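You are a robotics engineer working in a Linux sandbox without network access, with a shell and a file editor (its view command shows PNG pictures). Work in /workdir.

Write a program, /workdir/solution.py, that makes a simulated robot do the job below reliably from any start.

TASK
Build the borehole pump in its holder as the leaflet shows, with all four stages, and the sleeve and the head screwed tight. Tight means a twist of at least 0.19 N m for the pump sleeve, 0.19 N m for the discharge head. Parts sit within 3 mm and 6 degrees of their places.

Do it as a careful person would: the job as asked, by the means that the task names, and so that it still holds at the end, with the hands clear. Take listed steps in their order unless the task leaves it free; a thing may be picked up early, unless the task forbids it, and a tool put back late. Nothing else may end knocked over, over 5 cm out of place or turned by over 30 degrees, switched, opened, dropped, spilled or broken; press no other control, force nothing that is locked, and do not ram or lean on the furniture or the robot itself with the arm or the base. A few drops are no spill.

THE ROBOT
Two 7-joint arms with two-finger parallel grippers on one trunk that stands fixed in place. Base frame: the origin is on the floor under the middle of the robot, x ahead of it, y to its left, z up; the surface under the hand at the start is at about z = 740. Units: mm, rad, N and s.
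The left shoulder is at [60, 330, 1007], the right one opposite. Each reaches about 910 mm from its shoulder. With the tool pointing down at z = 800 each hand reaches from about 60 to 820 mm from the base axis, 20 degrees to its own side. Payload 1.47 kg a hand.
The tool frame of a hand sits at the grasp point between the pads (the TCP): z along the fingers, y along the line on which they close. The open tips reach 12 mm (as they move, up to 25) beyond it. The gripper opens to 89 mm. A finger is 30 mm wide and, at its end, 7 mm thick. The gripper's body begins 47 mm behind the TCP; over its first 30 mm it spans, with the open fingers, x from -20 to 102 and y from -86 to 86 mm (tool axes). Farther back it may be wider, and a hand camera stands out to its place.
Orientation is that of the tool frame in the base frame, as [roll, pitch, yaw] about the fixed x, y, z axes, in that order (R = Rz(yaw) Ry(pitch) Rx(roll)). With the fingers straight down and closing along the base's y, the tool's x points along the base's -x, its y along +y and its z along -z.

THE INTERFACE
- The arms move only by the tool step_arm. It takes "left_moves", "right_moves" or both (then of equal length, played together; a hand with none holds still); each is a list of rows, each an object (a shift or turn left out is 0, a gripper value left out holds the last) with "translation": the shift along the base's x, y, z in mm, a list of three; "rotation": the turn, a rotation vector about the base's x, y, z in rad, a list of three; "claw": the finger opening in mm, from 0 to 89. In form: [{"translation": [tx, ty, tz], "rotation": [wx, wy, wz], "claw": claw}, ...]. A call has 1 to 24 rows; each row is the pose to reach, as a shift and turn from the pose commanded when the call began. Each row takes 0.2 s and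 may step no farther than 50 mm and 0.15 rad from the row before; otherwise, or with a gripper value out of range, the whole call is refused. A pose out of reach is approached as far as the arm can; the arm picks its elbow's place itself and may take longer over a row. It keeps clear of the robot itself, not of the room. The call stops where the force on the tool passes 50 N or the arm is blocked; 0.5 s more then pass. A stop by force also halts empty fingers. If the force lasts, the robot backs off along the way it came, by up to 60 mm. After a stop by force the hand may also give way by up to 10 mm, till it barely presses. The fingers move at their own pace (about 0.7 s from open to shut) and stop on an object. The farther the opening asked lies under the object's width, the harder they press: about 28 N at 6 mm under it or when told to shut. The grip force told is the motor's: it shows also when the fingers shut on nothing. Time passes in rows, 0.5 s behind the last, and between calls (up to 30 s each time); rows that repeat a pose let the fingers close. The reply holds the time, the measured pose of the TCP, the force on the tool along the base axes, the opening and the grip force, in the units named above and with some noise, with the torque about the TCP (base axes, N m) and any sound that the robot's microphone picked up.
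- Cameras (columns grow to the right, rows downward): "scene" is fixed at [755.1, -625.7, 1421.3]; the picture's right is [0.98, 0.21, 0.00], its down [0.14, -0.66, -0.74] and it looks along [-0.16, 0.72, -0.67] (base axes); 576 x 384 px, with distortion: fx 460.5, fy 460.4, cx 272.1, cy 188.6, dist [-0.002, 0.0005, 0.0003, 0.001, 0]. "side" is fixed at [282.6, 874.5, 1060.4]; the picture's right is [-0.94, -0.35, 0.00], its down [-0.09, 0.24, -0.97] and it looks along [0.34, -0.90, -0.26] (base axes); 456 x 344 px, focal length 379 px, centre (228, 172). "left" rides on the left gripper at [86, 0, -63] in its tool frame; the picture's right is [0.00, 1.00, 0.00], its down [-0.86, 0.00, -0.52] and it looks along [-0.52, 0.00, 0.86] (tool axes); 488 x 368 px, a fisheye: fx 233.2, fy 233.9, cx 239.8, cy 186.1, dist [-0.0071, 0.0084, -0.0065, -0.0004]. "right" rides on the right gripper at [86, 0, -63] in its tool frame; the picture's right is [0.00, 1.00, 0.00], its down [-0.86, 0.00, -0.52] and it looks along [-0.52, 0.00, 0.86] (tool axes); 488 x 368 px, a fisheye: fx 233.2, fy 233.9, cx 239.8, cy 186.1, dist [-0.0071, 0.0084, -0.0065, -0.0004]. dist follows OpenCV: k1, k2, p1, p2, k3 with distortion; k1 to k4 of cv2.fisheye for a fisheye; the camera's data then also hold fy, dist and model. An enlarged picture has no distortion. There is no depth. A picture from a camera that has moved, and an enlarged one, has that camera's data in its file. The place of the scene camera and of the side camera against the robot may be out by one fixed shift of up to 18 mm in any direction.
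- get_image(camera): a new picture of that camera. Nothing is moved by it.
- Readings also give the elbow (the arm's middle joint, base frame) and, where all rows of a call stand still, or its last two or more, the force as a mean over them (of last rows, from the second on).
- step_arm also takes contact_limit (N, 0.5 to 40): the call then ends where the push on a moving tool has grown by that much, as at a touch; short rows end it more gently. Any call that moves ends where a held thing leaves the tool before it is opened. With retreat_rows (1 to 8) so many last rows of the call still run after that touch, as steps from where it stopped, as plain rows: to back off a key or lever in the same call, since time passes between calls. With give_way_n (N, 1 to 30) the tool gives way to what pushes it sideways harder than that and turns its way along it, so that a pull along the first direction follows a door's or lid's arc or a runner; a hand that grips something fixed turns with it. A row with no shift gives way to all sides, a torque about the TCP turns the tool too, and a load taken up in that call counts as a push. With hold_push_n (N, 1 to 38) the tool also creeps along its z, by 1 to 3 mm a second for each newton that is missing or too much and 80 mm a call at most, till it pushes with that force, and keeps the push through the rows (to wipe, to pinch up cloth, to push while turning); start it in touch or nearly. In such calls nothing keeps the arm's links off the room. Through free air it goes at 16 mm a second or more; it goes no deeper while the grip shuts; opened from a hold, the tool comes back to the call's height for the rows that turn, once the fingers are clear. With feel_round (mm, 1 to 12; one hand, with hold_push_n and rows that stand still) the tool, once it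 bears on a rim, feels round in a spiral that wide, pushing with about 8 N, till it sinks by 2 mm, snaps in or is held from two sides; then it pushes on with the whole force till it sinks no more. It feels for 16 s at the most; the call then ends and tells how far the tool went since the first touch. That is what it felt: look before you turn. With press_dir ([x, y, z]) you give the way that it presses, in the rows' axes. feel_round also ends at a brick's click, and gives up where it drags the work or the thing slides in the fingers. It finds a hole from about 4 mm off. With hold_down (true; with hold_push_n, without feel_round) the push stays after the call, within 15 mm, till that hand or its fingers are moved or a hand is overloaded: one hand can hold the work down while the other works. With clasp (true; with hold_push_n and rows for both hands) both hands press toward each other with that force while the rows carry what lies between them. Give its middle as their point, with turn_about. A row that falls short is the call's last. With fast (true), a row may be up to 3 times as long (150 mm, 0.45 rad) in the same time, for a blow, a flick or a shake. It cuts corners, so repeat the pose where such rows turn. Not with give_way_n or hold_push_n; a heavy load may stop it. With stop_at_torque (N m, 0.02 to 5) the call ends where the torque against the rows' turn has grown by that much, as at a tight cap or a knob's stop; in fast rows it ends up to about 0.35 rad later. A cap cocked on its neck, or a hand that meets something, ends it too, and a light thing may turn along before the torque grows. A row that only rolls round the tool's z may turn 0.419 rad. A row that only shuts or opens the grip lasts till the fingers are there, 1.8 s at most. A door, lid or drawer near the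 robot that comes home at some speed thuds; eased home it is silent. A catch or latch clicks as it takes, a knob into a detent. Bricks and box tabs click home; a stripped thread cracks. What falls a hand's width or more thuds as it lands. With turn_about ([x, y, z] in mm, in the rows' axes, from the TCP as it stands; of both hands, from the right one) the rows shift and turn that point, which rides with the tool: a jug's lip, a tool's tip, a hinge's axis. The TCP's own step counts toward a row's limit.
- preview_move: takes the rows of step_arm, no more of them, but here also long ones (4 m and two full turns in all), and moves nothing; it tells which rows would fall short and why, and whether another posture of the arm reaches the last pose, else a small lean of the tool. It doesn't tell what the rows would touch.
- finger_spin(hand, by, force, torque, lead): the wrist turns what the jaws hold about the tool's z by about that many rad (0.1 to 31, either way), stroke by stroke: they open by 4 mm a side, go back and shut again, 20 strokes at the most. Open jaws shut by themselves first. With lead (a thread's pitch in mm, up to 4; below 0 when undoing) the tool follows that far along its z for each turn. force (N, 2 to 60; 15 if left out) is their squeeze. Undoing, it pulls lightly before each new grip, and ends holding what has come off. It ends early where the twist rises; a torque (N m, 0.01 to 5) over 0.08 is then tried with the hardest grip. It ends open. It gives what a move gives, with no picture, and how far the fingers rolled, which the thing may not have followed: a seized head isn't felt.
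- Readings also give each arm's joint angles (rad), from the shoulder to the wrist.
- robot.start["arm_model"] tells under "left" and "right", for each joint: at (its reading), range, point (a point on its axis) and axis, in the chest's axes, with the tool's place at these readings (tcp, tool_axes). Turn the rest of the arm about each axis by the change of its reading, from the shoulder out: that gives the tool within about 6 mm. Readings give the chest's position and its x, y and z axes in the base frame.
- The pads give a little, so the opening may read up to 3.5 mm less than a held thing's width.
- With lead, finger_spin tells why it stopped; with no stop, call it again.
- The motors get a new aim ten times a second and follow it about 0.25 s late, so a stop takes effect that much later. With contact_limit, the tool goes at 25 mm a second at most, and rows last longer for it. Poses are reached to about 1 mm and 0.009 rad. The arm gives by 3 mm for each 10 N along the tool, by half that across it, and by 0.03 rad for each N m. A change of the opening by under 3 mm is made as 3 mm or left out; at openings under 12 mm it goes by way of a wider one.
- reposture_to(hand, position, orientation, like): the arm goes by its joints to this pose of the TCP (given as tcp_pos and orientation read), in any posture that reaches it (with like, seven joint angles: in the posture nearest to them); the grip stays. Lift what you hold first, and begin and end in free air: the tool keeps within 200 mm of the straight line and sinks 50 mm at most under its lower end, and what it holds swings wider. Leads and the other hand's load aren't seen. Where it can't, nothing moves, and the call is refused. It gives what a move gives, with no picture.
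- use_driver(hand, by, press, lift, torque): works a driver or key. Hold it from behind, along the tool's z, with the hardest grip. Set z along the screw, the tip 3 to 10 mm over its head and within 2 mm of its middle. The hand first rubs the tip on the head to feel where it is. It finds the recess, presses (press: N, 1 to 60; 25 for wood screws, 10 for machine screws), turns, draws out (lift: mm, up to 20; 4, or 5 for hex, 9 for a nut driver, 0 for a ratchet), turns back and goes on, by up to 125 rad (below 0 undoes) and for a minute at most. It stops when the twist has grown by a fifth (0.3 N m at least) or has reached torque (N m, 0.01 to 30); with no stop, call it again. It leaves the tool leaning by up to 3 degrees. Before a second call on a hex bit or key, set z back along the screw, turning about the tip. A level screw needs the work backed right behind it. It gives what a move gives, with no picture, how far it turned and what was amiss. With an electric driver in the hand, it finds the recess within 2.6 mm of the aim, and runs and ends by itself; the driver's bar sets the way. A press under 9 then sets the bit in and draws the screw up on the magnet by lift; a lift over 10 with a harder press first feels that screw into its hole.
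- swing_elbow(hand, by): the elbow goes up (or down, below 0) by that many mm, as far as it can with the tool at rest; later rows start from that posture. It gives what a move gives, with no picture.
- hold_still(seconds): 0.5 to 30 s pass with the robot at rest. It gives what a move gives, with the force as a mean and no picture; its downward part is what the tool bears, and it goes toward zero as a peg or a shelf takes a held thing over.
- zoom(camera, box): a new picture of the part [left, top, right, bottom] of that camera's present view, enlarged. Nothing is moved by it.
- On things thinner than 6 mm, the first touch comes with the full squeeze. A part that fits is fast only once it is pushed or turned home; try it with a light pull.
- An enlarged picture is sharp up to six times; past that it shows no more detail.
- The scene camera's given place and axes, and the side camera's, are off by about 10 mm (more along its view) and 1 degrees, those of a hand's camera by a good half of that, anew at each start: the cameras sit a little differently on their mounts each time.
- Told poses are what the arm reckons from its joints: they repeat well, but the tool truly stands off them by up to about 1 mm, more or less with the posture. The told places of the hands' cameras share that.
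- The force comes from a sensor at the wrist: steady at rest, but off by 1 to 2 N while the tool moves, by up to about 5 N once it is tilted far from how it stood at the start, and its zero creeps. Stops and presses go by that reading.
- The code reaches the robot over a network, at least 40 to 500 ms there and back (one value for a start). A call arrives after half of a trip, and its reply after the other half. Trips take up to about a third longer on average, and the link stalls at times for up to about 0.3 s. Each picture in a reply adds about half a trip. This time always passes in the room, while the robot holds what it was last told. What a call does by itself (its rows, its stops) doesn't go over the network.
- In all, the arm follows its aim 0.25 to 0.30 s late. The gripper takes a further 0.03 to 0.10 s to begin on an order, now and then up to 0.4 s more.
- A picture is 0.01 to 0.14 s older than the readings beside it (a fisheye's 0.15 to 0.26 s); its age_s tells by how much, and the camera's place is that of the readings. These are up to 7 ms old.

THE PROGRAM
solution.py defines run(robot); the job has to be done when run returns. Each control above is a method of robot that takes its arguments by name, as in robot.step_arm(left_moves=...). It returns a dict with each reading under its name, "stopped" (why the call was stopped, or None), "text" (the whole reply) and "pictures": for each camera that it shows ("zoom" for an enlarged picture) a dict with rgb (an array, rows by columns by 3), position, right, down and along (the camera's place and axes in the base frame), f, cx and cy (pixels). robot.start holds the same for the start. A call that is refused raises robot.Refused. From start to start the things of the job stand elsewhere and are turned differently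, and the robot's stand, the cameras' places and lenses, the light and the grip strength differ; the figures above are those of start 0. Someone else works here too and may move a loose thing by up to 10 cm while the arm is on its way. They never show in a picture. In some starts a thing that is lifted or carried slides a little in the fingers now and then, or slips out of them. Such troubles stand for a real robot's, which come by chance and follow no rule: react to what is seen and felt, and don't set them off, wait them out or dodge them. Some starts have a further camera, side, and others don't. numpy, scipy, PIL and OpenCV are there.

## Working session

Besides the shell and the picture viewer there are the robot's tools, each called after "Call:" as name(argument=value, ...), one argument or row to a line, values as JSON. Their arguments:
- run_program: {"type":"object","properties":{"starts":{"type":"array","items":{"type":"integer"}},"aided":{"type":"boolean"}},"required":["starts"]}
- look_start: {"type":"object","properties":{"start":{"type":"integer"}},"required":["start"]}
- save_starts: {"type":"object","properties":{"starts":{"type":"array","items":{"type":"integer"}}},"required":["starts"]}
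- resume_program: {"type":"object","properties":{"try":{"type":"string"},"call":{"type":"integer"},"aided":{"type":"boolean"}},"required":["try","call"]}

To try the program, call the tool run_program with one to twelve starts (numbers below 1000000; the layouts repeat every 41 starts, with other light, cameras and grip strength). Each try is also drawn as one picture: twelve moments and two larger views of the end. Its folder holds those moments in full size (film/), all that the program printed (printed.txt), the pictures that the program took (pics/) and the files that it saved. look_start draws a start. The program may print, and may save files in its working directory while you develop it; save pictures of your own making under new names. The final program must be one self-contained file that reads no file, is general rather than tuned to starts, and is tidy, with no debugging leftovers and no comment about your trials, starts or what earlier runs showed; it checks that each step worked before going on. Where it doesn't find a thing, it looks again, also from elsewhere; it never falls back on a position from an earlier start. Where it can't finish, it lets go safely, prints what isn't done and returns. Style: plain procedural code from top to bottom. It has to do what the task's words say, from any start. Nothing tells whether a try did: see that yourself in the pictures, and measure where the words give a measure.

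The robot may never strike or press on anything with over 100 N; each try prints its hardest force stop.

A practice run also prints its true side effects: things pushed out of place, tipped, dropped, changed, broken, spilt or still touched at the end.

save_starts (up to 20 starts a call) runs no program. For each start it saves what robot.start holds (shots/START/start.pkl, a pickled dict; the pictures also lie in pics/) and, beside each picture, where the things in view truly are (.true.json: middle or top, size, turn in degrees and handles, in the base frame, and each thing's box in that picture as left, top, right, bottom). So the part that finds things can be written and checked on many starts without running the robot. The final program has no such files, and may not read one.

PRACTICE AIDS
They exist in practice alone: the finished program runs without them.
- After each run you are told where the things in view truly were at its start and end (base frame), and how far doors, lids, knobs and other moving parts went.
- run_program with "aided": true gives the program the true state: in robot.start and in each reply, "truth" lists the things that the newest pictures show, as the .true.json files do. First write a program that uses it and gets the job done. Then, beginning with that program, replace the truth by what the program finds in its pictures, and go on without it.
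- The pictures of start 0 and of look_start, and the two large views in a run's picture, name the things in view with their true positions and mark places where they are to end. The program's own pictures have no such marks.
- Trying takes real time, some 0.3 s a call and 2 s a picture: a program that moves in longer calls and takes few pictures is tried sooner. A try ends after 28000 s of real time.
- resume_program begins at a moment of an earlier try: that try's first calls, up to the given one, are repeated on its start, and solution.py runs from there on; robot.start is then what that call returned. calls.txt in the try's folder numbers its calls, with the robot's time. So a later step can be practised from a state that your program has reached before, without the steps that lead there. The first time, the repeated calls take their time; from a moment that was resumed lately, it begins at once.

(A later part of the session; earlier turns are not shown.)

```bash
cd /workdir; sed -n 1,420p solution.py
```

```text
"""Builds the borehole pump in its holder, in the order of the leaflet. Units: mm, rad, N.

The hand cameras find the holder and the parts by laying the parts' outlines on the pictures. Each part is
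then gripped, sighted together with the pump, lowered by touch and looked at on its seat. A part that has
been moved, has slipped or has fallen over is looked for anew and stood up.
"""
from itertools import product
from types import SimpleNamespace

import cv2
import numpy as np
from scipy.optimize import least_squares
from scipy.spatial.transform import Rotation

# ---------------------------------------------------------------- the robot

HANDS = ('left', 'right')
SIDE = {'left': 1, 'right': -1}
OTHER = {'left': 'right', 'right': 'left'}
TABLE = 740.0
WRIST = 247.0  # from the TCP back to the wrist
PALM = 43.5  # how far behind the TCP a thing may reach between the fingers
UP = np.array([0.0, 0.0, 1.0])
DOWN = np.diag([-1.0, 1.0, -1.0])
CAMERA_PLACE = np.array([86.0, 0.0, -63.0])
CAMERA_AXES = np.array([[0, 1, 0], [-0.855, 0, -0.5186], [-0.5186, 0, 0.855]]).T

# A chart is a plan of the table: the size of its cells, its corner, and its columns (x) and rows (y).
CELL = 2.0
CHART_CORNER = np.array([236.0, -660.0])
CHART_SIZE = (362, 720)

# ---------------------------------------------------------------- the pump

# The leaflet's order, with the height of each part's foot over the table once it is in place.
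STEPS = [('body', 8), ('screen', 18), ('impeller', 54), ('diffuser', 54), ('impeller', 74), ('diffuser', 74),
         ('impeller', 94), ('diffuser', 94), ('impeller', 114), ('diffuser', 114), ('spider', 134),
         ('bush', 134), ('seat', 150), ('poppet', 161), ('sleeve', 42), ('head', 170)]
# How far short of its seat a part may stop and yet be guided home when it is let go.
SLACK = {'body': 4, 'impeller': 14, 'diffuser': 14, 'bush': 10, 'seat': 7, 'poppet': 4, 'head': 2}
HEAVY = ('body', 'sleeve', 'head')
LATE = ('spider', 'bush', 'seat', 'poppet', 'sleeve', 'head')
SHAFT_TIP = 154  # its height over the table
# How far over its seat a threaded part rests before it is screwed down; the pitch; the twist asked (N m).
THREAD = {'sleeve': 5.0, 'head': 4.0}
PITCH = 1.5
TIGHT = 0.19

# Sections of the parts: (radius, height) corners, counter-clockwise. A third entry marks a corner
# that shows as an edge from every side.
SECTION = {
    'body': [(0, 0), (28.5, 0), (28.5, 8), (29, 8), (29, 9.8, 1), (25.3, 10), (25.3, 13), (15, 13), (15, 33.3),
             (25.3, 33.3), (25.3, 44.5), (23.8, 46, 1), (5.5, 46), (5.5, 123), (4, 126), (4, 144), (2, 146), (0, 146)],
    'screen': [(26.2, 0, 1), (28.9, 0, 1), (28.9, 24, 1), (26.2, 24, 1)],
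    'impeller': [(5.6, 0, 1), (19.9, 0, 1), (19.9, 9, 1), (11.8, 9.8, 1), (11.8, 2), (8.5, 2), (8.5, 18.3),
                 (7.8, 19), (5.6, 19, 1)],
    'diffuser': [(21, 1), (22, 0, 1), (24.8, 0, 1), (25.3, 0.5), (25.3, 19), (24.3, 20), (22.3, 20), (22.3, 15),
                 (11, 15), (11, 20), (9, 20, 1), (9, 12, 1), (21, 12)],
    'spider': [(7.3, 1), (8.3, 0), (11.5, 0), (11.5, 6), (21, 6), (21, 0), (24.3, 0), (25.3, 1), (25.3, 15),
               (24.3, 16), (21, 16), (21, 10), (11.5, 10), (11.5, 16), (8.3, 16), (7.3, 15)],
    'bush': [(4.3, 0, 1), (6, 0), (7, 1), (7, 16), (8.9, 16), (8.9, 23.2), (8.1, 24, 1), (4.3, 24, 1)],
    'seat': [(9.6, 1.5), (11, 0, 1), (24.8, 0, 1), (25.3, 0.5), (25.3, 17), (24.4, 18), (14.5, 18.2, 1),
             (12.5, 18.2, 1), (9.6, 15.3)],
    'poppet': [(0, 0), (7.5, 0), (9, 1.5), (9, 7.5), (15, 7.5), (15, 11), (13, 12.3), (6, 12.3), (6, 27),
               (5, 28), (0, 28)],
    'sleeve': [(26.2, 0, 1), (28.9, 0, 1), (28.9, 136, 1), (26.2, 136, 1)],
    'head': [(18, 0, 1), (24, 0), (25.5, 1.5), (25.5, 8.2), (28.9, 8.2), (28.9, 21.5), (26.5, 24, 1),
             (21.3, 24), (21.3, 43), (20.5, 44), (14.3, 44, 1), (12.9, 42.6, 1), (12.9, 22), (18, 22)],
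}
# Rims that show from above, as (radius, height).
RIMS = {'body': [(24.5, 46), (28.7, 4)], 'screen': [(27.5, 24)], 'impeller': [(19.9, 9)], 'diffuser': [(24.8, 19)],
        'spider': [(24.8, 15)], 'bush': [(8.7, 23)], 'seat': [(25, 17)], 'poppet': [(15, 10)],
        'sleeve': [(27.5, 136)], 'head': [(28.5, 22)]}
# How the parts are told apart: a ring on the top (radius, height); the ranges of that ring's red, blue
# and brightness against the table, and of the middle's unevenness.
LOOKS = {
    'body': ((15, 46), (-0.06, 0.05), (-0.07, 0.07), (-0.4, 0.9), (0.17, 9)),
    'screen': ((27.5, 24), (-0.06, 0.05), (-0.07, 0.07), (-0.4, 0.9), (0, 0.07)),
    'impeller': ((16, 9.4), (-0.04, 0.07), (-0.16, -0.04), (0.3, 0.8), (0, 9)),
    'diffuser': ((17, 17), (-0.5, -0.12), (0.13, 0.4), (-0.5, 0.1), (0, 9)),
    'spider': ((16, 12), (-0.05, 0.1), (-0.1, 0.05), (-2.5, -0.6), (0, 9)),
    'bush': ((6.8, 24), (-0.05, 0.28), (-0.8, -0.1), (-0.5, 0.8), (0, 9)),
    'seat': ((20, 18), (-0.7, -0.28), (-0.55, -0.28), (-0.2, 0.4), (0, 9)),
    'poppet': ((9, 12.3), (0.08, 0.22), (-1.3, -0.7), (0.0, 0.5), (0, 9)),
    'head': ((25, 24), (0.05, 0.32), (-1.0, -0.25), (-0.6, 0.7), (0, 9)),
}

# Where a standing part is gripped: its width there, the finger tips' height, and the lowest they may come.
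GRIP = {'body': (10, 80, 50), 'screen': (57.5, 14, 2), 'impeller': (40, 1.5, 1.5), 'diffuser': (50, 10, 2),
        'spider': (50, 6, 2), 'bush': (17.7, 16, 2), 'seat': (50.4, 8, 2), 'poppet': (12, 16, 13.5),
        'sleeve': (58, 107, 2), 'head': (57, 11, 2)}
# Grips on a standing part: the hand's tilt, and how far the part sits off the pads' middle.
UPRIGHT_GRIPS = [(0, 0), (0.26, 0), (-0.26, 0), (0.44, 0), (-0.44, 0), (0.62, 0), (0, 9), (0, -9), (0.85, 0)]
# For a part that does not stand: the heights at which it can be gripped, and its axis' tilt when it lies.
BANDS = {'body': [62, 75], 'screen': [12], 'impeller': [4.5], 'diffuser': [10], 'spider': [8], 'bush': [20],
         'seat': [9], 'poppet': [21], 'sleeve': [40, 68, 96], 'head': [15]}
LYING = dict.fromkeys(SECTION, np.pi / 2) | {'body': 1.69, 'bush': 1.45, 'poppet': 0.84}

S = SimpleNamespace()  # what is known of the robot and the table; see begin()


class Trouble(Exception):
    """A step went wrong; the text tells how."""


# ---------------------------------------------------------------- arms

def call(name, **args):
    """Runs one of the robot's controls, keeps its readings and notices a part that is lost."""
    reply = getattr(S.robot, name)(**args)
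    if 'left_tcp_pos' in reply:
        S.now = reply
    if S.held and S.now[S.held.hand + '_grip_width'] < S.held.width - 4.5:
        S.loose, S.held = (S.held.hand, carried()), None
        raise Trouble(f'the {S.loose[1].kind} slipped out of the fingers')
    return reply


def pose(hand):
    """The place and the axes of a hand's tool."""
    return (np.array(S.now[hand + '_tcp_pos']),
            Rotation.from_euler('xyz', S.now[hand + '_orientation']).as_matrix())


def turn(vector):
    return Rotation.from_rotvec(vector).as_matrix()


def heading(yaw):
    return np.array([np.cos(yaw), np.sin(yaw), 0.0])


def aim(yaw, tilt=0.0, roll=0.0):
    """Tool axes. The camera looks toward yaw; a tilt lifts the camera, a roll lifts one finger."""
    return turn([0, 0, yaw]) @ turn([roll, 0, 0]) @ turn([0, tilt, 0]) @ DOWN


def shoulder(hand):
    return S.chest + S.arms[hand]['point'][0]


def bearing(hand, place):
    """The way from a hand's shoulder to a place, as a yaw."""
    way = np.asarray(place)[:2] - shoulder(hand)[:2]
    return np.arctan2(way[1], way[0])


def chain(hand, joints):
    """Tool poses, joint axes and points on them for rows of joint angles."""
    arm = S.arms[hand]
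    rot, shift = np.tile(np.eye(3), (len(joints), 1, 1)), np.tile(S.chest, (len(joints), 1))
    axes, points = [], []
    for k in range(7):
        axes.append(rot @ arm['axis'][k])
        points.append(rot @ arm['point'][k] + shift)
        step = turn(axes[k] * (joints[:, k, None] - arm['at'][k]))
        rot = step @ rot
        shift = np.einsum('nij,nj->ni', step, shift - points[k]) + points[k]
    return (rot @ arm['tcp'] + shift, rot @ np.transpose(arm['tool_axes']),
            np.stack(axes, 1), np.stack(points, 1))


def posture(hand, places, rots):
    """Elbow-up joint angles for tool poses, and how strained each is (infinite: out of reach)."""
    places, rots = np.reshape(places, (-1, 3)), np.reshape(rots, (-1, 3, 3))
    wrist = places - WRIST * rots[:, :, 2] - shoulder(hand)
    toward = np.arctan2(wrist[:, 1], wrist[:, 0])
    joints = np.tile([0, 0.3, 0, 1.5, 0, 1.2, 0], (len(places), 1))
    joints[:, 0] = -SIDE[hand] * toward
    yaw = np.arctan2(-rots[:, 0, 1], rots[:, 1, 1])
    joints[:, 6] = SIDE[hand] * ((yaw - toward) % (2 * np.pi) - np.pi)
    free = [0, 1, 3, 4, 5, 6]
    for _ in range(25):
        tcp, rot, axes, points = chain(hand, joints)
        miss = np.hstack([(places - tcp) / 300,
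                          Rotation.from_matrix(rots @ rot.transpose(0, 2, 1)).as_rotvec()])
        jac = np.concatenate([np.cross(axes, tcp[:, None] - points) / 300, axes], 2)[:, free]
        step = np.linalg.solve(jac @ jac.transpose(0, 2, 1) + 0.002 * np.eye(6),
                               jac @ miss[..., None])[..., 0]
        joints[:, free] += step / np.maximum(1, np.abs(step).max(1, keepdims=True) / 0.4)
    low, high = np.transpose(S.arms[hand]['range'])
    margin = np.minimum(joints - low, high - joints).min(1)
    strain = (np.maximum(0, 0.95 - joints[:, 3]) * 4 + np.maximum(0, 0.5 - joints[:, 5]) * 3
              + np.maximum(0, np.abs(joints[:, 6]) - 1.8) + np.maximum(0, np.abs(joints[:, 4]) - 1))
    reached = (np.linalg.norm(miss, axis=1) < 0.005) & (margin > 0.3) & (joints[:, 3] > 0.42)
    return joints, np.where(reached, strain, np.inf)


def line(hand, place, rot=None, claw=None, touch=None):
    """Moves the tool straight to a pose. Returns True if the move was stopped on the way."""
    for _ in range(4):
        here, now = pose(hand)
        shift = np.asarray(place) - here
        spin = Rotation.from_matrix((now if rot is None else rot) @ now.T).as_rotvec()
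        count = int(max(np.linalg.norm(shift) / (5 if touch else 40), np.linalg.norm(spin) / 0.12)) + 1
        rows = [{'translation': (shift * i / count).tolist(), 'rotation': (spin * i / count).tolist()}
                for i in range(1, min(count, 23) + 1)]
        if claw is not None:
            rows = [dict(row, claw=float(claw)) for row in rows]
        limit = {'contact_limit': touch} if touch else {}
        if call('step_arm', **{hand + '_moves': rows + rows[-1:]}, **limit)['stopped']:
            return True
        if count <= 23:
            break
    return False


def arrived(hand, place, within=3.0):
    return np.linalg.norm(pose(hand)[0] - place) < within


def fingers(hand, opening):
    """Moves the fingers and returns the opening at which they end."""
    call('step_arm', **{hand + '_moves': [{'claw': float(np.clip(opening, 0, 89))}] * 2})
    return S.now[hand + '_grip_width']


def hull(hand):
    """Points on the hand and on what it holds, in the tool's axes."""
    points = gripper(S.now[hand + '_grip_width'])
    if S.held and S.held.hand == hand:
        points = np.vstack([points, skin(S.held)])
    return points


def over(hand, place, rot):
    """The point at travel height over a place, drawn in to where the arm has room, and its posture."""
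    shape = hull(hand) @ rot.T
    points = shoulder(hand) + np.linspace(1, 0.6, 11)[:, None] * (place - shoulder(hand))
    points[:, 2] = max(max(stack_top(), TABLE + 150) + 50 - shape[:, 2].min(), place[2])
    joints, strain = posture(hand, points, [rot] * 11)
    clear = room(np.linspace(place, points, 6)[2:, :, None] + shape).min((0, 2))
    best = np.argmin(np.clip(strain, 0.3, 9) + 0.1 * np.arange(11) + np.maximum(20 - clear, 0))
    return points[best], joints[best]


def swing(hand, place, rot, splits=3):
    """Goes by the joints to over a place, by way of poses between where the hand would sag too near."""
    top, joints = over(hand, place, rot)
    tcps, rots = chain(hand, np.linspace(S.now[hand + '_joint angles'], joints, 13))[:2]
    clear = room(tcps[:, None] + hull(hand) @ rots.transpose(0, 2, 1)).min(1)
    if clear.min() >= min(30, clear[0] - 3, clear[-1] - 3) or splits == 0:
        try:
            call('reposture_to', hand=hand, position=top.tolist(), like=joints.tolist(),
                 orientation=Rotation.from_matrix(rot).as_euler('xyz').tolist())
            return True
        except S.robot.Refused:
            if splits == 0:
                return False
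    return swing(hand, (tcps[0] + top) / 2, rots[6], splits - 1) and swing(hand, place, rot, splits - 1)


def travel(hand, place, rot, claw=None):
    """Takes the tool up, across and down to a pose in free air; the other arm makes way."""
    if not np.allclose(place, parking(hand)):
        park(OTHER[hand])
    top = over(hand, *pose(hand))[0]
    if top[2] > pose(hand)[0][2] + 5:
        line(hand, top)
    if swing(hand, place, rot) and (claw is not None or not arrived(hand, place)):
        line(hand, place, rot, claw)
    if not arrived(hand, place, 5):
        S.barred[hand].append(place - WRIST * rot[:, 2])
        raise Trouble(f'the {hand} hand does not reach its aim')


def parking(hand):
    return shoulder(hand) + [280, 130 * SIDE[hand], 30]


def park(hand):
    if not arrived(hand, parking(hand), 10):
        travel(hand, parking(hand), aim(np.pi))


# ---------------------------------------------------------------- pictures

def corrected(view, error):
    """The view with its camera shifted and turned by a mounting error."""
    return dict(view, eye=view['told_eye'] + view['told_axes'] @ error[:3],
                axes=view['told_axes'] @ turn(error[3:6]))


def project(view, points):
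    """The pixels at which points show in a view."""
    local = (points - view['eye']) @ view['axes']
    return local[..., :2] * (view['f'] / np.maximum(local[..., 2:], 1.0)) + view['centre']


def look(hand, target, radius):
    """An enlarged picture of a ball round the target from the hand's camera, once the arm is at rest."""
    call('hold_still', seconds=0.5)
    tcp, rot = pose(hand)
    lens = S.lens[hand]
    camera = corrected({'told_eye': tcp + rot @ CAMERA_PLACE, 'told_axes': rot @ CAMERA_AXES},
                       S.mount[hand])
    local = (target - camera['eye']) @ camera['axes']
    off = max(np.hypot(*local[:2]), 1e-6)
    middle = local[:2] / off * np.arctan2(off, local[2]) * lens['f'] + [lens['cx'], lens['cy']]
    half = min(lens['f'] * np.arctan(radius / np.linalg.norm(local)), 170)
    middle = np.clip(middle, half, np.array(lens['rgb'].shape[1::-1]) - half)
    frame = [int(v) for v in (*(middle - half), *(middle + half))]
    return prepared(call('zoom', camera=hand, box=frame)['pictures']['zoom'], S.mount[hand])


def edge_field(rgb):
    """Edges as complex numbers: the size tells how clear they are, the angle is their doubled way."""
    level = np.log(rgb + 25)
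    across, down = cv2.Sobel(level, -1, 1, 0) / 8, cv2.Sobel(level, -1, 0, 1) / 8
    power = (across ** 2 + down ** 2).sum(2) + 0.03 ** 2
    return ((down ** 2 - across ** 2).sum(2) - 2j * (across * down).sum(2)) / power


def prepared(picture, error):
    """A view: the camera, the smoothed picture, its edges and the colour of the table in it."""
    rgb = cv2.GaussianBlur(np.asarray(picture['rgb'], np.float32), (0, 0), 0.9)
    u, _, vt = np.linalg.svd(np.transpose([picture['right'], picture['down'], picture['along']]))
    return corrected({'told_eye': np.array(picture['position']), 'told_axes': u @ vt,
                      'f': picture['f'], 'centre': np.array([picture['cx'], picture['cy']]),
                      'rgb': rgb, 'edges': edge_field(rgb), 'free': np.ones(rgb.shape[:2], np.float32),
                      'grey': np.median(rgb[::4, ::4], (0, 1))}, error)


def viewpoint(target, rot, slant, distance):
    """Where the tool stands for its camera to see the target, slant away from the tool's axis."""
    return target - rot @ (CAMERA_PLACE + distance * np.array([-np.sin(slant), 0, np.cos(slant)]))


# ---------------------------------------------------------------- outlines

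def corners(kind):
    return np.array([corner[:2] for corner in SECTION[kind]], float)


def outline(kind, eye, spacing=3.0):
    """Points and tangents of the edges that a part shows to an eye, in the part's own axes."""
    section = corners(kind)
    sides = np.roll(section, -1, 0) - section
    normals = sides[:, ::-1] * [1, -1]
    far, toward = np.hypot(*eye[:2]), np.arctan2(eye[1], eye[0])
    rows = []
    for i, (r, z) in enumerate(section):
        angles = np.linspace(-np.pi, np.pi, int(2 * np.pi * r / spacing), endpoint=False)
        facing = [n[0] * (far * np.cos(angles) - r) + n[1] * (eye[2] - z) > 0
                  for n in (normals[i - 1], normals[i])]
        convex = normals[i - 1] @ sides[i] < 0
        shown = facing[0] | facing[1] if len(SECTION[kind][i]) > 2 else (facing[0] != facing[1]) & convex
        rows += [(r, z, a, 0, 0, 1) for a in angles[shown]]
        if normals[i, 0] > 0:
            grazing = (r - normals[i, 1] / normals[i, 0] * (eye[2] - z)) / max(far, 1e-6)
            length = np.linalg.norm(sides[i])
            count = int(length * far / np.linalg.norm(eye) / spacing + 0.5) * (abs(grazing) < 1)
            rows += [(*(section[i] + sides[i] * (k + 0.5) / count), sign * np.arccos(grazing),
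                      *(sides[i] / length), 0) for k in range(count) for sign in (1, -1)]
    r, z, angle, outward, upward, round_ = np.transpose(rows)
    cos, sin = np.cos(angle + toward), np.sin(angle + toward)
    points = np.stack([r * cos, r * sin, z], 1)
    tangents = np.stack([outward * cos - round_ * sin, outward * sin + round_ * cos, upward], 1)
    solid = cv2.fillPoly(np.zeros((640, 160), np.uint8), [np.int32(section * 4)], 1)
    solid = cv2.erode(solid, np.ones((3, 3), np.uint8))
    rays = (eye - points) / np.linalg.norm(eye - points, axis=1, keepdims=True)
    probes = points[:, None] + rays[:, None] * np.geomspace(1.5, 140, 60)[:, None]
    hidden = sample(solid, np.stack([np.hypot(probes[..., 0], probes[..., 1]), probes[..., 2]], -1) * 4)
    return points[~hidden.any(1)], tangents[~hidden.any(1)]


def sample(image, pixels):
    """Nearest pixel values, zero outside the image."""
    u, v = np.rint(pixels[..., 0]).astype(int), np.rint(pixels[..., 1]).astype(int)
    inside = (u >= 0) & (u < image.shape[1]) & (v >= 0) & (v < image.shape[0])
    values = image[v * inside, u * inside]
    values[~inside] = 0
    return values


def edge_match(view, points, tangents):
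    """How well the picture's edges follow these points (last but one axis): 0 to 1."""
    pixels = project(view, points)
    along = (project(view, points + 0.2 * tangents) - pixels) @ [1, 1j]
    doubled = along ** 2 / (np.abs(along) ** 2 + 1e-9)
    return (sample(view['edges'], pixels) * doubled.conj()).real.mean(-1)


def softened(view, blur):
    """The view with its edges blurred, so that a rough guess matches too."""
    real, imaginary = (cv2.GaussianBlur(part(view['edges']), (0, 0), blur) for part in (np.real, np.imag))
    return dict(view, edges=real + 1j * imaginary)


def edge_pixels(view, points, tangents, reach):
    """The picture's nearest strong edge across each point: pixels, normals and weights."""
    pixels = project(view, points)
    along = project(view, points + 0.2 * tangents) - pixels
    along /= np.linalg.norm(along, axis=1, keepdims=True) + 1e-9
    across = along[:, ::-1] * [1, -1]
    scale = view['f'] / np.median((points - view['eye']) @ view['axes'][:, 2])
    reach = max(reach * scale, 1.0)
    steps = np.arange(-np.ceil(2 * reach) - 1, np.ceil(2 * reach) + 1.1, 0.5)
    strips = [np.float32(pixels[:, None] + steps[:, None] * across[:, None] + side * along[:, None])
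              for side in (-1.5, 0, 1.5)]
    colour = np.mean([cv2.remap(view['rgb'], strip, None, cv2.INTER_LINEAR,
                                borderMode=cv2.BORDER_REPLICATE) for strip in strips], 0)
    slope = np.linalg.norm(colour[:, 2:] - colour[:, :-2], axis=2)
    before, at, after = slope[:, :-2], slope[:, 1:-1], slope[:, 2:]
    rank = np.sqrt(at) * (at >= before) * (at >= after) * np.exp(-0.5 * (steps[2:-2] / reach) ** 2)
    best = (np.arange(len(points)), rank.argmax(1))
    bend = np.minimum(before[best] - 2 * at[best] + after[best], -1e-6)
    offset = steps[2:-2][best[1]] + np.clip(0.25 * (before[best] - after[best]) / bend, -0.5, 0.5)
    inside = sample(np.ones(view['rgb'].shape[:2]), pixels)
    weight = np.minimum(at[best] / (0.06 * colour.mean((1, 2)) + 1), 1) * inside * (rank.max(1) > 0)
    return pixels + offset[:, None] * across, across, weight / scale


def refine(sights, start, steps, reaches=(1.5, 0.8, 0.5)):
    """Fits numbers to edges. sights(numbers) gives a (view, points, tangents) for each picture."""
    numbers, steps = np.array(start, float), np.array(steps, float)
    for reach in reaches:
        found = [edge_pixels(*sight, reach) for sight in sights(numbers)]

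        def misses(change):
```

```bash
cd /workdir; sed -n 420,950p solution.py
```

```text
        def misses(change):
            return np.concatenate(
                [((project(view, points) - pixels) * across).sum(1) * weight
                 for (view, points, _), (pixels, across, weight) in zip(sights(numbers + change * steps), found)]
                + [0.05 * change])
        numbers = numbers + steps * least_squares(misses, np.zeros(len(steps)), loss='cauchy',
                                                  f_scale=reach / 2).x
    return numbers


# ---------------------------------------------------------------- finding things

def thing(kind, place, rot=np.eye(3)):
    """Something on the table: the middle of its foot and its axes."""
    return SimpleNamespace(kind=kind, place=np.array(place, float), rot=rot)


def chart(views, height, measure):
    """A measure of the pictures, laid flat on the plane at this height: the mean over the views."""
    total, count = 0, 1e-3
    cells = np.float32([[150, 300], [150, 400], [250, 300], [250, 400]])
    for view in views:
        pixels = project(view, np.c_[CHART_CORNER + cells * CELL, [height] * 4])
        warp = cv2.getPerspectiveTransform(np.float32(pixels), cells)
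        flat = cv2.warpPerspective(view['rgb'] / np.float32(view['grey'] / 128), warp, CHART_SIZE,
                                   borderMode=cv2.BORDER_REPLICATE)
        seen = cv2.warpPerspective(view['free'], warp, CHART_SIZE)
        total, count = total + measure(flat) * seen, count + seen
    return total / count


def peaks(field, pattern, reach, yaws, count):
    """The best places (x, y, yaw, score) of a pattern, given in its own axes, on a chart."""
    span = np.arange(-reach, reach + 1, CELL)
    scores = []
    for yaw in yaws:
        kernel = pattern((span + 1j * span[:, None]) * np.exp(-1j * yaw))
        if np.iscomplexobj(field):
            kernel = kernel * np.exp(2j * yaw)
        scores.append(sum(cv2.filter2D(np.float32(part(field)), -1, np.float32(part(kernel)))
                          for part in (np.real, np.imag)[:1 + np.iscomplexobj(field)]))
    best = np.max(scores, 0)
    rows, columns = np.nonzero(best == cv2.dilate(best, np.ones((9, 9))))
    order = np.argsort(-best[rows, columns])[:count]
    return [(*(CHART_CORNER + [column * CELL, row * CELL]), yaws[np.argmax([s[row, column] for s in scores])],
             best[row, column]) for row, column in zip(rows[order], columns[order])]


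def box(local, half_x, half_y):
    return (np.abs(local.real) < half_x) & (np.abs(local.imag) < half_y)


def contrast(inside, around):
    """A pattern that sets the mean inside against the mean round it."""
    around = around & ~inside
    return inside / inside.sum() - around / around.sum()


def find_leaflet(views):
    """The middle of the leaflet's lower edge and its axes."""
    light = chart(views, TABLE + 5, lambda rgb: np.clip(np.log(rgb.mean(2) / 128 + 1e-3), -0.2, 0.3))
    x, y, yaw, _ = peaks(light, lambda at: contrast(box(at - 6, 6, 210), box(at, 12, 230)), 240,
                         np.arange(-0.5, 0.51, 0.025), 1)[0]
    return thing('leaflet', [x, y, TABLE], turn([0, 0, yaw]))


def find_holder(views):
    """The holder, found by its blue plate; None if the views show none."""
    blue = chart(views, TABLE + 8, lambda rgb: np.clip(np.log((rgb[..., 2] + 9) / (rgb[..., 0] + 9)), 0, 0.3))

    def plate(at):
        return contrast(box(at, 45, 70) & ~(box(at, 32, 39) & ~box(at, 22, 29)), box(at, 53, 78))
    x, y, yaw, score = peaks(blue, plate, 100, np.arange(-1.6, 1.6, 0.05), 1)[0]
    return thing('holder', [x, y, TABLE], turn([0, 0, yaw])) if score > 0.06 else None


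def holder_edges(eye):
    """The far edges of the holder's plate and frame, in its own axes."""
    points, tangents = [], []
    for half, height in (((45.05, 69.9), 6.65), ((31.7, 38.7), 14.9)):
        for axis, sign in ((0, 1), (0, -1), (1, 1), (1, -1)):
            if sign * eye[axis] < half[axis] - 4:
                along = np.eye(3)[1 - axis]
                middle = sign * half[axis] * np.eye(3)[axis] + height * UP
                points += [middle + along * half[1 - axis] * share for share in np.linspace(-0.9, 0.9, 20)]
                tangents += [along] * 20
    return np.array(points), np.array(tangents)


def shifts(reach, step):
    """A square grid of level shifts."""
    span = np.arange(-reach, reach + step / 2, step)
    return np.array([(x, y, 0.0) for x in span for y in span])


def finger_edges(tcp, tool):
    """Edges of the fingers, 50 mm open, in the base frame."""
    lines = np.array([[(-12, 25.35, 21.55), (12, 25.35, 21.55)], [(15, 32.6, 20), (15, 32.6, 12)],
                      [(15, 28, 20.95), (15, 31, 20.95)]])
    lines = np.vstack([lines, lines * [1, -1, 1]]) @ tool.T
    ways = np.tile(lines[:, 1] - lines[:, 0], (60, 1))
    points = tcp + np.tile(lines[:, 0], (60, 1)) + np.linspace(0, 1, len(ways))[:, None] * ways
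    return points, ways / np.linalg.norm(ways, axis=1, keepdims=True)


def fit_mount(views, holder, close_view, close_edges):
    """The camera's mounting error and the holder's pose that fit views of the holder and the fingers."""
    edges = [holder_edges((view['eye'] - holder.place) @ holder.rot) for view in views]

    def sights(numbers):
        rot = turn([0, 0, numbers[8]]) @ holder.rot
        place = holder.place + [*numbers[6:8], 0]
        return [(corrected(view, numbers), points @ rot.T + place, tangents @ rot.T)
                for view, (points, tangents) in zip(views, edges)] + [(corrected(close_view, numbers), *close_edges)]
    steps, seen = np.array([4, 4, 8, 0.01, 0.01, 0.01, 10, 10, 0.05]), []
    near = np.vstack([shifts(14, 0.5) + depth * UP for depth in range(-20, 21, 2)]) @ close_view['axes'].T
    for (view, points, tangents), offsets in zip(sights(np.zeros(9)), [shifts(24, 1)] * len(views) + [near]):
        few = slice(None, None, 7 if offsets is near else 1)
        best = edge_match(softened(view, 2), points[few] + offsets[:, None], tangents[few]).argmax()
        seen.append(project(view, points + offsets[best]))
    rough = least_squares(lambda change: np.concatenate(
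        [(project(view, points) - pixels).ravel() for (view, points, _), pixels in zip(sights(change * steps), seen)]
        + [10 * change]), np.zeros(9), loss='soft_l1', f_scale=3).x
    numbers = refine(sights, rough * steps, steps, (2, 1.2, 0.8, 0.5))
    placed = thing('holder', holder.place + [*numbers[6:8], 0], turn([0, 0, numbers[8]]) @ holder.rot)
    return numbers[:6], placed, [edge_match(*sight) for sight in sights(numbers)]


def ring(radius, height):
    angles = np.linspace(0, 2 * np.pi, 24, endpoint=False)
    return np.c_[radius * np.cos(angles), radius * np.sin(angles), [height] * 24]


def edges_of(part, view):
    """The outline that a part shows in a view, in the base frame."""
    eye = (view['eye'] - part.place) @ part.rot
    points, tangents = holder_edges(eye) if part.kind == 'holder' else outline(part.kind, eye)
    return points @ part.rot.T + part.place, tangents @ part.rot.T


def wall(sleeve, view):
    """Lines of points along the side of the sleeve that faces the camera."""
    eye = (view['eye'] - sleeve.place) @ sleeve.rot
    angles = np.arctan2(eye[1], eye[0]) + np.linspace(-1.15, 1.15, 24)
    lines = np.array([[29 * heading(angle) + z * UP for z in range(12, 125, 2)] for angle in angles])
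    return sleeve.place + lines @ sleeve.rot.T


def likeness(part, view, reach):
    """How like the part the picture is near its place (None: out of view), and the best shift."""
    points, tangents = edges_of(part, view)
    if sample(view['free'], project(view, points)).mean() < (0.7 if part.kind == 'sleeve' else 0.9):
        return None
    offsets = shifts(reach, 1.0)
    matches = edge_match(view, points + offsets[:, None], tangents)
    score, place = matches.max(), part.place + offsets[matches.argmax()]
    if part.kind == 'sleeve':
        sheen = edge_match(view, wall(part, view) + place - part.place, part.rot[:, 2]).mean()
        score += 0.5 * sheen - 0.2 - 0.1 * upright(part)
    elif upright(part):
        top, around = (np.median(sample(view['rgb'], project(view, place + ring(*at))), 0) + 5
                       for at in (LOOKS[part.kind][0], (corners(part.kind)[:, 0].max() + 14, 0)))
        red, green, blue = np.log(top / (view['grey'] + 5))
        inner = sample(view['rgb'], project(view, place + np.vstack([ring(6, 12), ring(10, 12)])))
        looks = [red - green, blue - green, np.log(top[1] / around[1]), np.log(inner[:, 1] + 10).std()]
        score -= np.abs(looks - np.clip(looks, *np.transpose(LOOKS[part.kind][1:]))) @ [2, 2, 0.5, 2]
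    return score, offsets[matches.argmax()]


def leaning(yaw, tilt):
    """The axes of a part whose own axis is tilted toward yaw."""
    return turn([0, 0, yaw]) @ turn([0, tilt, 0])


def upright(part):
    return part.rot[2, 2] > 0.99


def resting(kind, middle, rot):
    """A part on the table, with these axes and its middle over a point."""
    place = np.array([*middle[:2], 0]) - middle_of(thing(kind, [0, 0, 0], rot))
    place[2] = TABLE + (corners(kind) @ [np.hypot(*rot[:2, 2]), -rot[2, 2]]).max()
    return thing(kind, place, rot)


def candidates(views, kind):
    """Poses worth a closer test: standing where a rim shows, and for the sleeve lying as well."""
    parts = []
    for radius, height in RIMS[kind]:
        found = peaks(chart(views, TABLE + height, edge_field),
                      lambda at: -np.exp(-((np.abs(at) - radius) / 2) ** 2 + 2j * np.angle(at)), 34, [0],
                      3 if kind == 'sleeve' else 20)
        parts += [thing(kind, [x, y, TABLE]) for x, y, _, _ in found]
    if kind == 'sleeve':
        found = peaks(chart(views, TABLE + 45, edge_field),
                      lambda at: contrast(box(at, 68, 26), box(at, 80, 26)) + box(at, 68, 26) / 1770,
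                      100, np.arange(-1.6, 1.6, 0.05), 3)
        parts += [resting(kind, (x, y), leaning(yaw + change, np.pi / 2))
                  for x, y, yaw, _ in found for change in (-0.06, 0, 0.06)]
    return parts


def gap(part, points):
    """How far points are from the part's outer hull."""
    local = (points - part.place) @ part.rot
    if part.kind == 'leaflet':
        return np.maximum(local @ [-np.cos(0.45), 0, np.sin(0.45)], np.abs(local[..., 1]) - 212) - 5
    if part.kind == 'holder':
        return np.min([np.linalg.norm(np.maximum(np.abs(local) - block, 0), axis=-1)
                       for block in ([45, 70, 13], [32, 39, 16])], 0)
    far, section = np.hypot(local[..., 0], local[..., 1]), corners(part.kind)
    blocks = [(section[section[:, 1] >= top, 0].max(), top) for top in set(section[:, 1])]
    return np.min([np.hypot(np.maximum(far - radius, 0), local[..., 2] - np.clip(local[..., 2], 0, top))
                   for radius, top in blocks], 0)


def middle_of(part):
    return part.place + part.rot[:, 2] * {'sleeve': 68, 'body': 25, 'head': 20}.get(part.kind, 11)


def skin(part, margin=0):
    """Points round a part or the leaflet, in the base frame."""
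    if part.kind == 'leaflet':
        points = np.array([(x, y, z) for x, z in ((0, 5), (142, 266)) for y in (-210, 210)])
    else:
        points = np.vstack([ring(radius + margin, height)[::2] for radius, height in corners(part.kind)])
    return part.place + points @ part.rot.T


def without(view, things):
    """The view with these things blanked out."""
    free = view['free'].copy()
    for points in [skin(other, 5) for other in things]:
        if ((points - view['eye']) @ view['axes'][:, 2]).min() > 10:
            cv2.fillConvexPoly(free, cv2.convexHull(np.int32(project(view, points))), 0)
    return dict(view, free=free)


def find_parts(views, wanted, least=0.3):
    """The parts that the views show as they are laid out, of each kind as many as are wanted at the most."""
    views = [without(view, [S.leaflet]) for view in views]
    rated, parts = [], []
    for kind in set(wanted):
        for part in candidates(views, kind):
            if gap(S.holder, middle_of(part) * [1, 1, 0] + TABLE * UP) == 0:
                continue
            near = [view for view in views if sample(view['free'], project(view, middle_of(part)[None]))[0]]
            results = [likeness(part, view, {'sleeve': 10, 'body': 6}.get(kind, 3)) for view in near]
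            results = [result for result in results if result]
            if results:
                scores = [score for score, _ in results]
                part.place = part.place + results[np.argmax(scores)][1]
                part.score = (max(scores) + np.mean(scores)) / 2
                rated.append(part)
    for part in sorted(rated, key=lambda part: 0.2 * (part.kind == 'bush') - part.score):
        apart = all(gap(other, middle_of(part)) > 4 and gap(part, middle_of(other)) > 4 for other in parts)
        if part.score > least and apart and sum(p.kind == part.kind for p in parts) < wanted.count(part.kind):
            parts.append(part)
    return parts


def strays(views, kind):
    """Places where the views show something of this kind's colour that no known thing accounts for."""
    views = [without(view, [S.leaflet] + S.stack + S.parts) for view in views]
    if kind == 'sleeve':
        found = find_parts(views, [kind] * 2, 0.2)
        return [middle_of(part) for part in found]
    red, blue, light = LOOKS[kind][1:4]

    def measure(rgb):
        level = np.log(rgb + 5)
        tint = np.dstack([level[..., 0] - level[..., 1], level[..., 2] - level[..., 1], level[..., 1] - np.log(133)])
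        off = np.abs(tint - np.clip(tint, *np.transpose([red, blue, light]))) @ [10, 10, 2]
        return np.abs(edge_field(rgb)) * cv2.dilate(np.exp(-off ** 2), np.ones((3, 3)))
    radius = corners(kind)[:, 0].max() + 4
    field = chart(views, TABLE + 15, measure)
    found = peaks(field, lambda at: contrast(np.abs(at) < radius, np.abs(at) < 2 * radius), 66, [0], 12)
    found = [(score / (1 + 2 * (gap(S.holder, np.array([x, y, TABLE])) < 5)), x, y) for x, y, _, score in found]
    places = []
    for score, x, y in sorted(found, reverse=True):
        if score > 0.05 and all(np.hypot(x - place[0], y - place[1]) > 40 for place in places):
            places.append(np.array([x, y, TABLE + 15]))
    return places


def settle(part, views):
    """Fits a part's place and axis to the views. Returns how many edge points bear it out, and their share."""
    skew = np.cross(views[0]['axes'][:, 2], views[-1]['axes'][:, 2])
    for reaches in ((3, 2), (1.2, 0.7)):
        middle, edges = middle_of(part), [edges_of(part, view) for view in views]

        def moved(numbers):
            rot = turn(part.rot[:, :2] @ numbers[3:5])
            return rot, middle - rot @ middle + numbers[:3]

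        def sights(numbers):
            rot, shift = moved(numbers)
            return [(dict(view, eye=view['eye'] + sign * numbers[5] * skew), points @ rot.T + shift, tangents @ rot.T)
                    for view, (points, tangents), sign in zip(views, edges, (1, -1))]
        numbers = refine(sights, np.zeros(6), [2, 2, 1, 0.1, 0.1, 1], reaches)
        views, (rot, shift) = [sight[0] for sight in sights(numbers)], moved(numbers)
        part.place, part.rot = rot @ part.place + shift, rot @ part.rot
    matches = [(len(points), edge_match(view, points, tangents))
               for view in views for points, tangents in [edges_of(part, view)]]
    return sum(count * (match - 0.3) for count, match in matches), np.mean([match for _, match in matches])


def fit_pose(kind, middle, views, lift):
    """A part near a point, however it lies, as views from two sides show it; None if they show none."""
    tilts = {'body': (0, 1.45, 1.57, 1.69), 'sleeve': (0, np.pi / 2)}.get(kind, np.linspace(0, np.pi, 13))
    size = np.hypot(*corners(kind).max(0) * [1, 0.6])
    soft = [softened(view, 1.2 * view['f'] / np.linalg.norm(middle - view['eye'])) for view in views]
    across, slides = np.vstack([view['axes'].T[:2] for view in views] + [0.2 * UP]), shifts(24, 2)
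    tries = []
    for tilt in tilts:
        for yaw in np.linspace(0, 2 * np.pi, 1 + int(size * np.sin(tilt)), endpoint=False):
            part, score, found = resting(kind, middle, leaning(yaw, tilt)), 0, []
            part.place[2] += lift
            for view in soft:
                points, tangents = edges_of(part, view)
                matches = edge_match(view, points[::2] + (slides @ view['axes'].T)[:, None], tangents[::2])
                score += len(points) * (matches.max() - 0.1)
                found += [*slides[matches.argmax(), :2]]
            part.place = part.place + np.linalg.lstsq(across, found + [0], rcond=None)[0]
            tries.append((score, tilt, part))
    best = {tilt: part for _, tilt, part in sorted(tries, key=lambda option: option[0])}
    part = max(best.values(), key=lambda part: settle(part, views)[0])
    share, part = max([(settle(twin, views)[1], twin) for twin in (part, reversed_(part))], key=lambda fit: fit[0])
    if kind in ('screen', 'spider') and part.rot[2, 2] < 0:
        part = reversed_(part)
    if abs(part.rot[2, 2]) > 0.99:
        middle, part.rot = middle_of(part), leaning(0, np.pi * (part.rot[2, 2] < 0))
        part.place = part.place + middle - middle_of(part)
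    on_table = resting(kind, middle_of(part), part.rot)
    if share > 0.42 and part.place[2] > on_table.place[2] - 10:
        return on_table if part.place[2] < on_table.place[2] + 5 else part
    return None


def reversed_(part):
    """The same thing, its top taken for its foot."""
    return thing(part.kind, part.place + part.rot[:, 2] * corners(part.kind)[:, 1].max(), part.rot * [1, -1, -1])


# ---------------------------------------------------------------- choosing poses

def tip(opening):
    """How far the finger tips reach beyond the TCP."""
    return np.sqrt(55 ** 2 - (opening / 2 - 9.03) ** 2) - 30.04


def gripper(opening):
    """Points on the hand, in the tool's axes."""
    points = [(x, side * (opening / 2 + out), tip(opening) - back) for x in (-15, -5, 5, 15) for side in (1, -1)
              for out, back in ((0, 0), (7, 0), (13, 10), (14, 25), (20, 43), (31, 60), (42, 76))]
    points += [(x, y, -47) for x in (-22, 0, 22) for y in range(-52, 53, 13)]
    points += [(x, 0, -47) for x in range(-16, 105, 8)]
    points += [(x, y, z) for x in (-35, 35) for y in range(-52, 53, 13) for z in (-60, -90)]
    points += [(x, y, z) for x in range(44, 105, 15) for y in (-14, 0, 14) for z in (-56, -88)]
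    points += [(-57, y, z) for y in (-17, 0, 17) for z in (-92, -115, -135)]
    return np.vstack([points] + [ring(48, z) for z in (-120, -170, -220, -270)])


def room(points, ignored=()):
    """How far points are from everything known on the table."""
    things = [other for other in [S.holder, S.leaflet] + S.stack + S.parts if other]
    return np.min([gap(other, points) for other in things if not any(other is part for part in ignored)]
                  + [np.full(points.shape[:-1], 999)], 0)


def effort(hand, places, rots, opening, ignored=(), back=80):
    """What it costs to bring the tool to these poses along its own axis (infinite: it cannot)."""
    places, rots = np.reshape(places, (-1, 3)), np.reshape(rots, (-1, 3, 3))
    cost = np.zeros(len(places))
    for way in sorted({back, 0}, reverse=True):
        joints, strain = posture(hand, places - way * rots[:, :, 2], rots)
        elbows, wrists = chain(hand, joints)[3][:, 3:5].transpose(1, 0, 2)
        clear = room(np.linspace(wrists, elbows, 8)).min(0)
        cost = np.maximum(cost, strain + np.where(clear < 70, np.inf, np.maximum(110 - clear, 0) / 15))
    robot = np.vstack([np.linspace(shoulder(OTHER[hand]), parking(OTHER[hand]), 4), S.chest - [60, 0, 0]])
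    near = np.linalg.norm((np.stack([wrists, places])[:, :, None] - robot)[..., :2], axis=-1).min((0, 2))
    cost += np.maximum(330 - near, 0) / 25
    for spot in S.barred[hand]:
        cost += 5 * (np.linalg.norm((places - WRIST * rots[:, :, 2] - spot)[:, :2], axis=1) < 70)
    for i in np.flatnonzero(np.isfinite(cost)):
        points = places[i] + gripper(opening) @ rots[i].T
        clear = room(np.vstack([points - way * rots[i][:, 2] for way in (0, back / 4, back / 2, back)]), ignored).min()
        cost[i] += max(0, 14 - clear) ** 2 / 40 if clear > 1.5 and points[:, 2].min() > TABLE + 0.5 else np.inf
    return cost


def view_from(target, sides, slopes, distance, radius):
    """Looks at a target from the easiest of these sides; a slope is the angle from straight above."""
    options = []
    for hand, slope in product(HANDS, slopes):
        out, poses = bearing(hand, target), []
        for side in sides:
            ray = np.sin(slope) * heading(side) + np.cos(slope) * UP
            if room(target + np.arange(40, distance, 10)[:, None] * ray, S.parts).min() < 15:
                continue
            for lean in (0, 0.3, 0.6, 0.9):
                for yaw in np.pi + np.arange(-4, 5) * 0.5:
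                    rot = turn(lean * heading(out - np.pi / 2)) @ aim(out + yaw)
                    off = np.linalg.norm(ray - rot @ [np.sin(0.4), 0, -np.cos(0.4)])
                    if off < 0.4:
                        poses.append((target + distance * ray - rot @ CAMERA_PLACE, rot, off + lean / 3))
        if poses:
            places, rots, costs = zip(*poses)
            costs = effort(hand, places, rots, 89, back=0) + costs + 0.3 * arrived(hand, parking(hand), 10)
            best = costs.argmin()
            options.append((costs[best] + 4 * abs(slope - slopes[0]), hand, places[best], rots[best]))
    cost, hand, place, rot = min(options, key=lambda option: option[0], default=[np.inf] * 4)
    if not np.isfinite(cost):
        return None
    travel(hand, place, rot, 89)
    return look(hand, target, radius)


def free_spots():
    """Places on the table with room round them that the arm next to the pump reaches, the roomiest first."""
    spots = np.array([(x, y, TABLE) for x in range(390, 661, 30) for y in range(-330, 451, 30)], float)
    spots = spots[np.linalg.norm((spots - shoulder(nearer_hand(S.holder.place)))[:, :2], axis=1) < 620]
    clear = np.minimum(room(spots + 8 * UP), room(spots + 50 * UP))
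    return spots[np.argsort(-np.minimum(clear, 140), kind='stable')[:40:2]]


# ---------------------------------------------------------------- looking round

def sweep(nudge=0.0):
    """Pictures of the whole table, by hand."""
    views = {hand: [] for hand in HANDS}
    for hand, rows in (('left', (440, 190)), ('right', (-320, -60))):
        for y, columns in zip(rows, ((0, 1), (1, 0))):
            for far in columns:
                target, rot = np.array([460 + 275 * far, y + nudge, TABLE]), aim(np.pi, 0.52 * far)
                travel(hand, viewpoint(target, rot, 0.28, 390), rot)
                views[hand].append(look(hand, target, 215))
    return views


def calibrate(hand):
    """Learns how the hand's camera sits from four views of the holder."""
    target, out = S.holder.place + 8 * UP, bearing(hand, S.holder.place)
    views = []
    fingers(hand, 89)
    for yaw, slant, distance in ((1.7, 0.55, 305), (np.pi, 0.55, 300), (np.pi, 0.05, 400), (-1.7, 0.55, 305)):
        rot = turn(0.3 * heading(out - np.pi / 2)) @ aim(out + yaw)
        travel(hand, viewpoint(target, rot, slant, distance), rot)
        views.append(look(hand, target, 105))
    fingers(hand, 50)
    tcp, rot = pose(hand)
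    mount, holder, matches = fit_mount(views, S.holder, look(hand, tcp + 12 * rot[:, 2], 52), finger_edges(tcp, rot))
    if np.mean(matches[:-1]) < 0.6 or matches[-1] < 0.55:
        raise Trouble('the holder is not seen clearly')
    S.mount[hand], S.holder = mount, holder


def get_bearings():
    """Finds the holder, the leaflet and the parts, and sets the cameras right."""
    for nudge in (0, 60, -60):
        views = sweep(nudge)
        S.holder = find_holder(views['left'] + views['right'])
        try:
            if S.holder is None:
                raise Trouble('the holder is not found')
            calibrate('right')
            calibrate('left')
        except Trouble as trouble:
            print(trouble)
            continue
        views = [corrected(view, S.mount[hand]) for hand in HANDS for view in views[hand]]
        S.leaflet = find_leaflet(views)
        S.parts = find_parts(views, missing())
        if missing():
            take_stock()
        return
    raise Trouble('the holder is not found')


def missing():
    """The kinds of the parts that are neither built in nor known on the table."""
    kinds = [kind for kind, _ in STEPS[len(S.stack):]]
    for part in S.parts:
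        kinds.remove(part.kind)
    return kinds


def nearer_hand(place):
    return min(HANDS, key=lambda hand: np.linalg.norm(place - shoulder(hand)))


def side_views(target, slopes, distance, radius):
    """Views of a target from its left and from its right, as far as the arms reach."""
    out = bearing(nearer_hand(target), target)
    views = [view_from(target, out + side * np.array([1.3, 1.8, 2.3, 2.7]), slopes, distance, radius)
             for side in (1, -1)]
    return [view for view in views if view]


def study(kind, middle, lift=0):
    """The part of this kind near a point, however it lies about lift over the table; None if there is none."""
    views = side_views(middle, (0.6, 0.35), 290, 130 if kind in ('body', 'sleeve') else 75)
    views = [dict(view, edges=view['edges'] * without(view, [S.leaflet])['free']) for view in views]
    return fit_pose(kind, middle, views, lift) if views else None


def still_there(part, views):
    """False if views show the part's place and the part is not on it."""
    scores = [result[0] for result in [likeness(part, view, 4) for view in views] if result]
    return max(scores, default=1) > 0.3


def take_stock(place=None):
    """Brings the list of parts up to date: round a place and then, while one is missing, all over the table."""
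    for nudge in (0, 40, -40)[place is None:]:
        if nudge:
            views = sum(sweep(nudge).values(), [])
        else:
            target = np.array([*place[:2], TABLE])
            sides = bearing(nearer_hand(target), target) + np.arange(12) * np.pi / 6
            views = [view for view in [view_from(target, sides, (0, 0.25, 0.5), 370, 190)] if view]
        open_views = [without(view, S.stack) for view in views]
        S.parts = [part for part in S.parts if still_there(part, open_views)]
        S.arrow_read &= 'sleeve' not in missing()
        for kind in dict.fromkeys(missing() if views else []):
            for middle in strays(views, kind)[:missing().count(kind) + 1]:
                if kind in missing() and room(middle) > 0:
                    S.parts += [part for part in [study(kind, middle)] if part and room(middle_of(part)) > 0]
        if not missing():
            return
```

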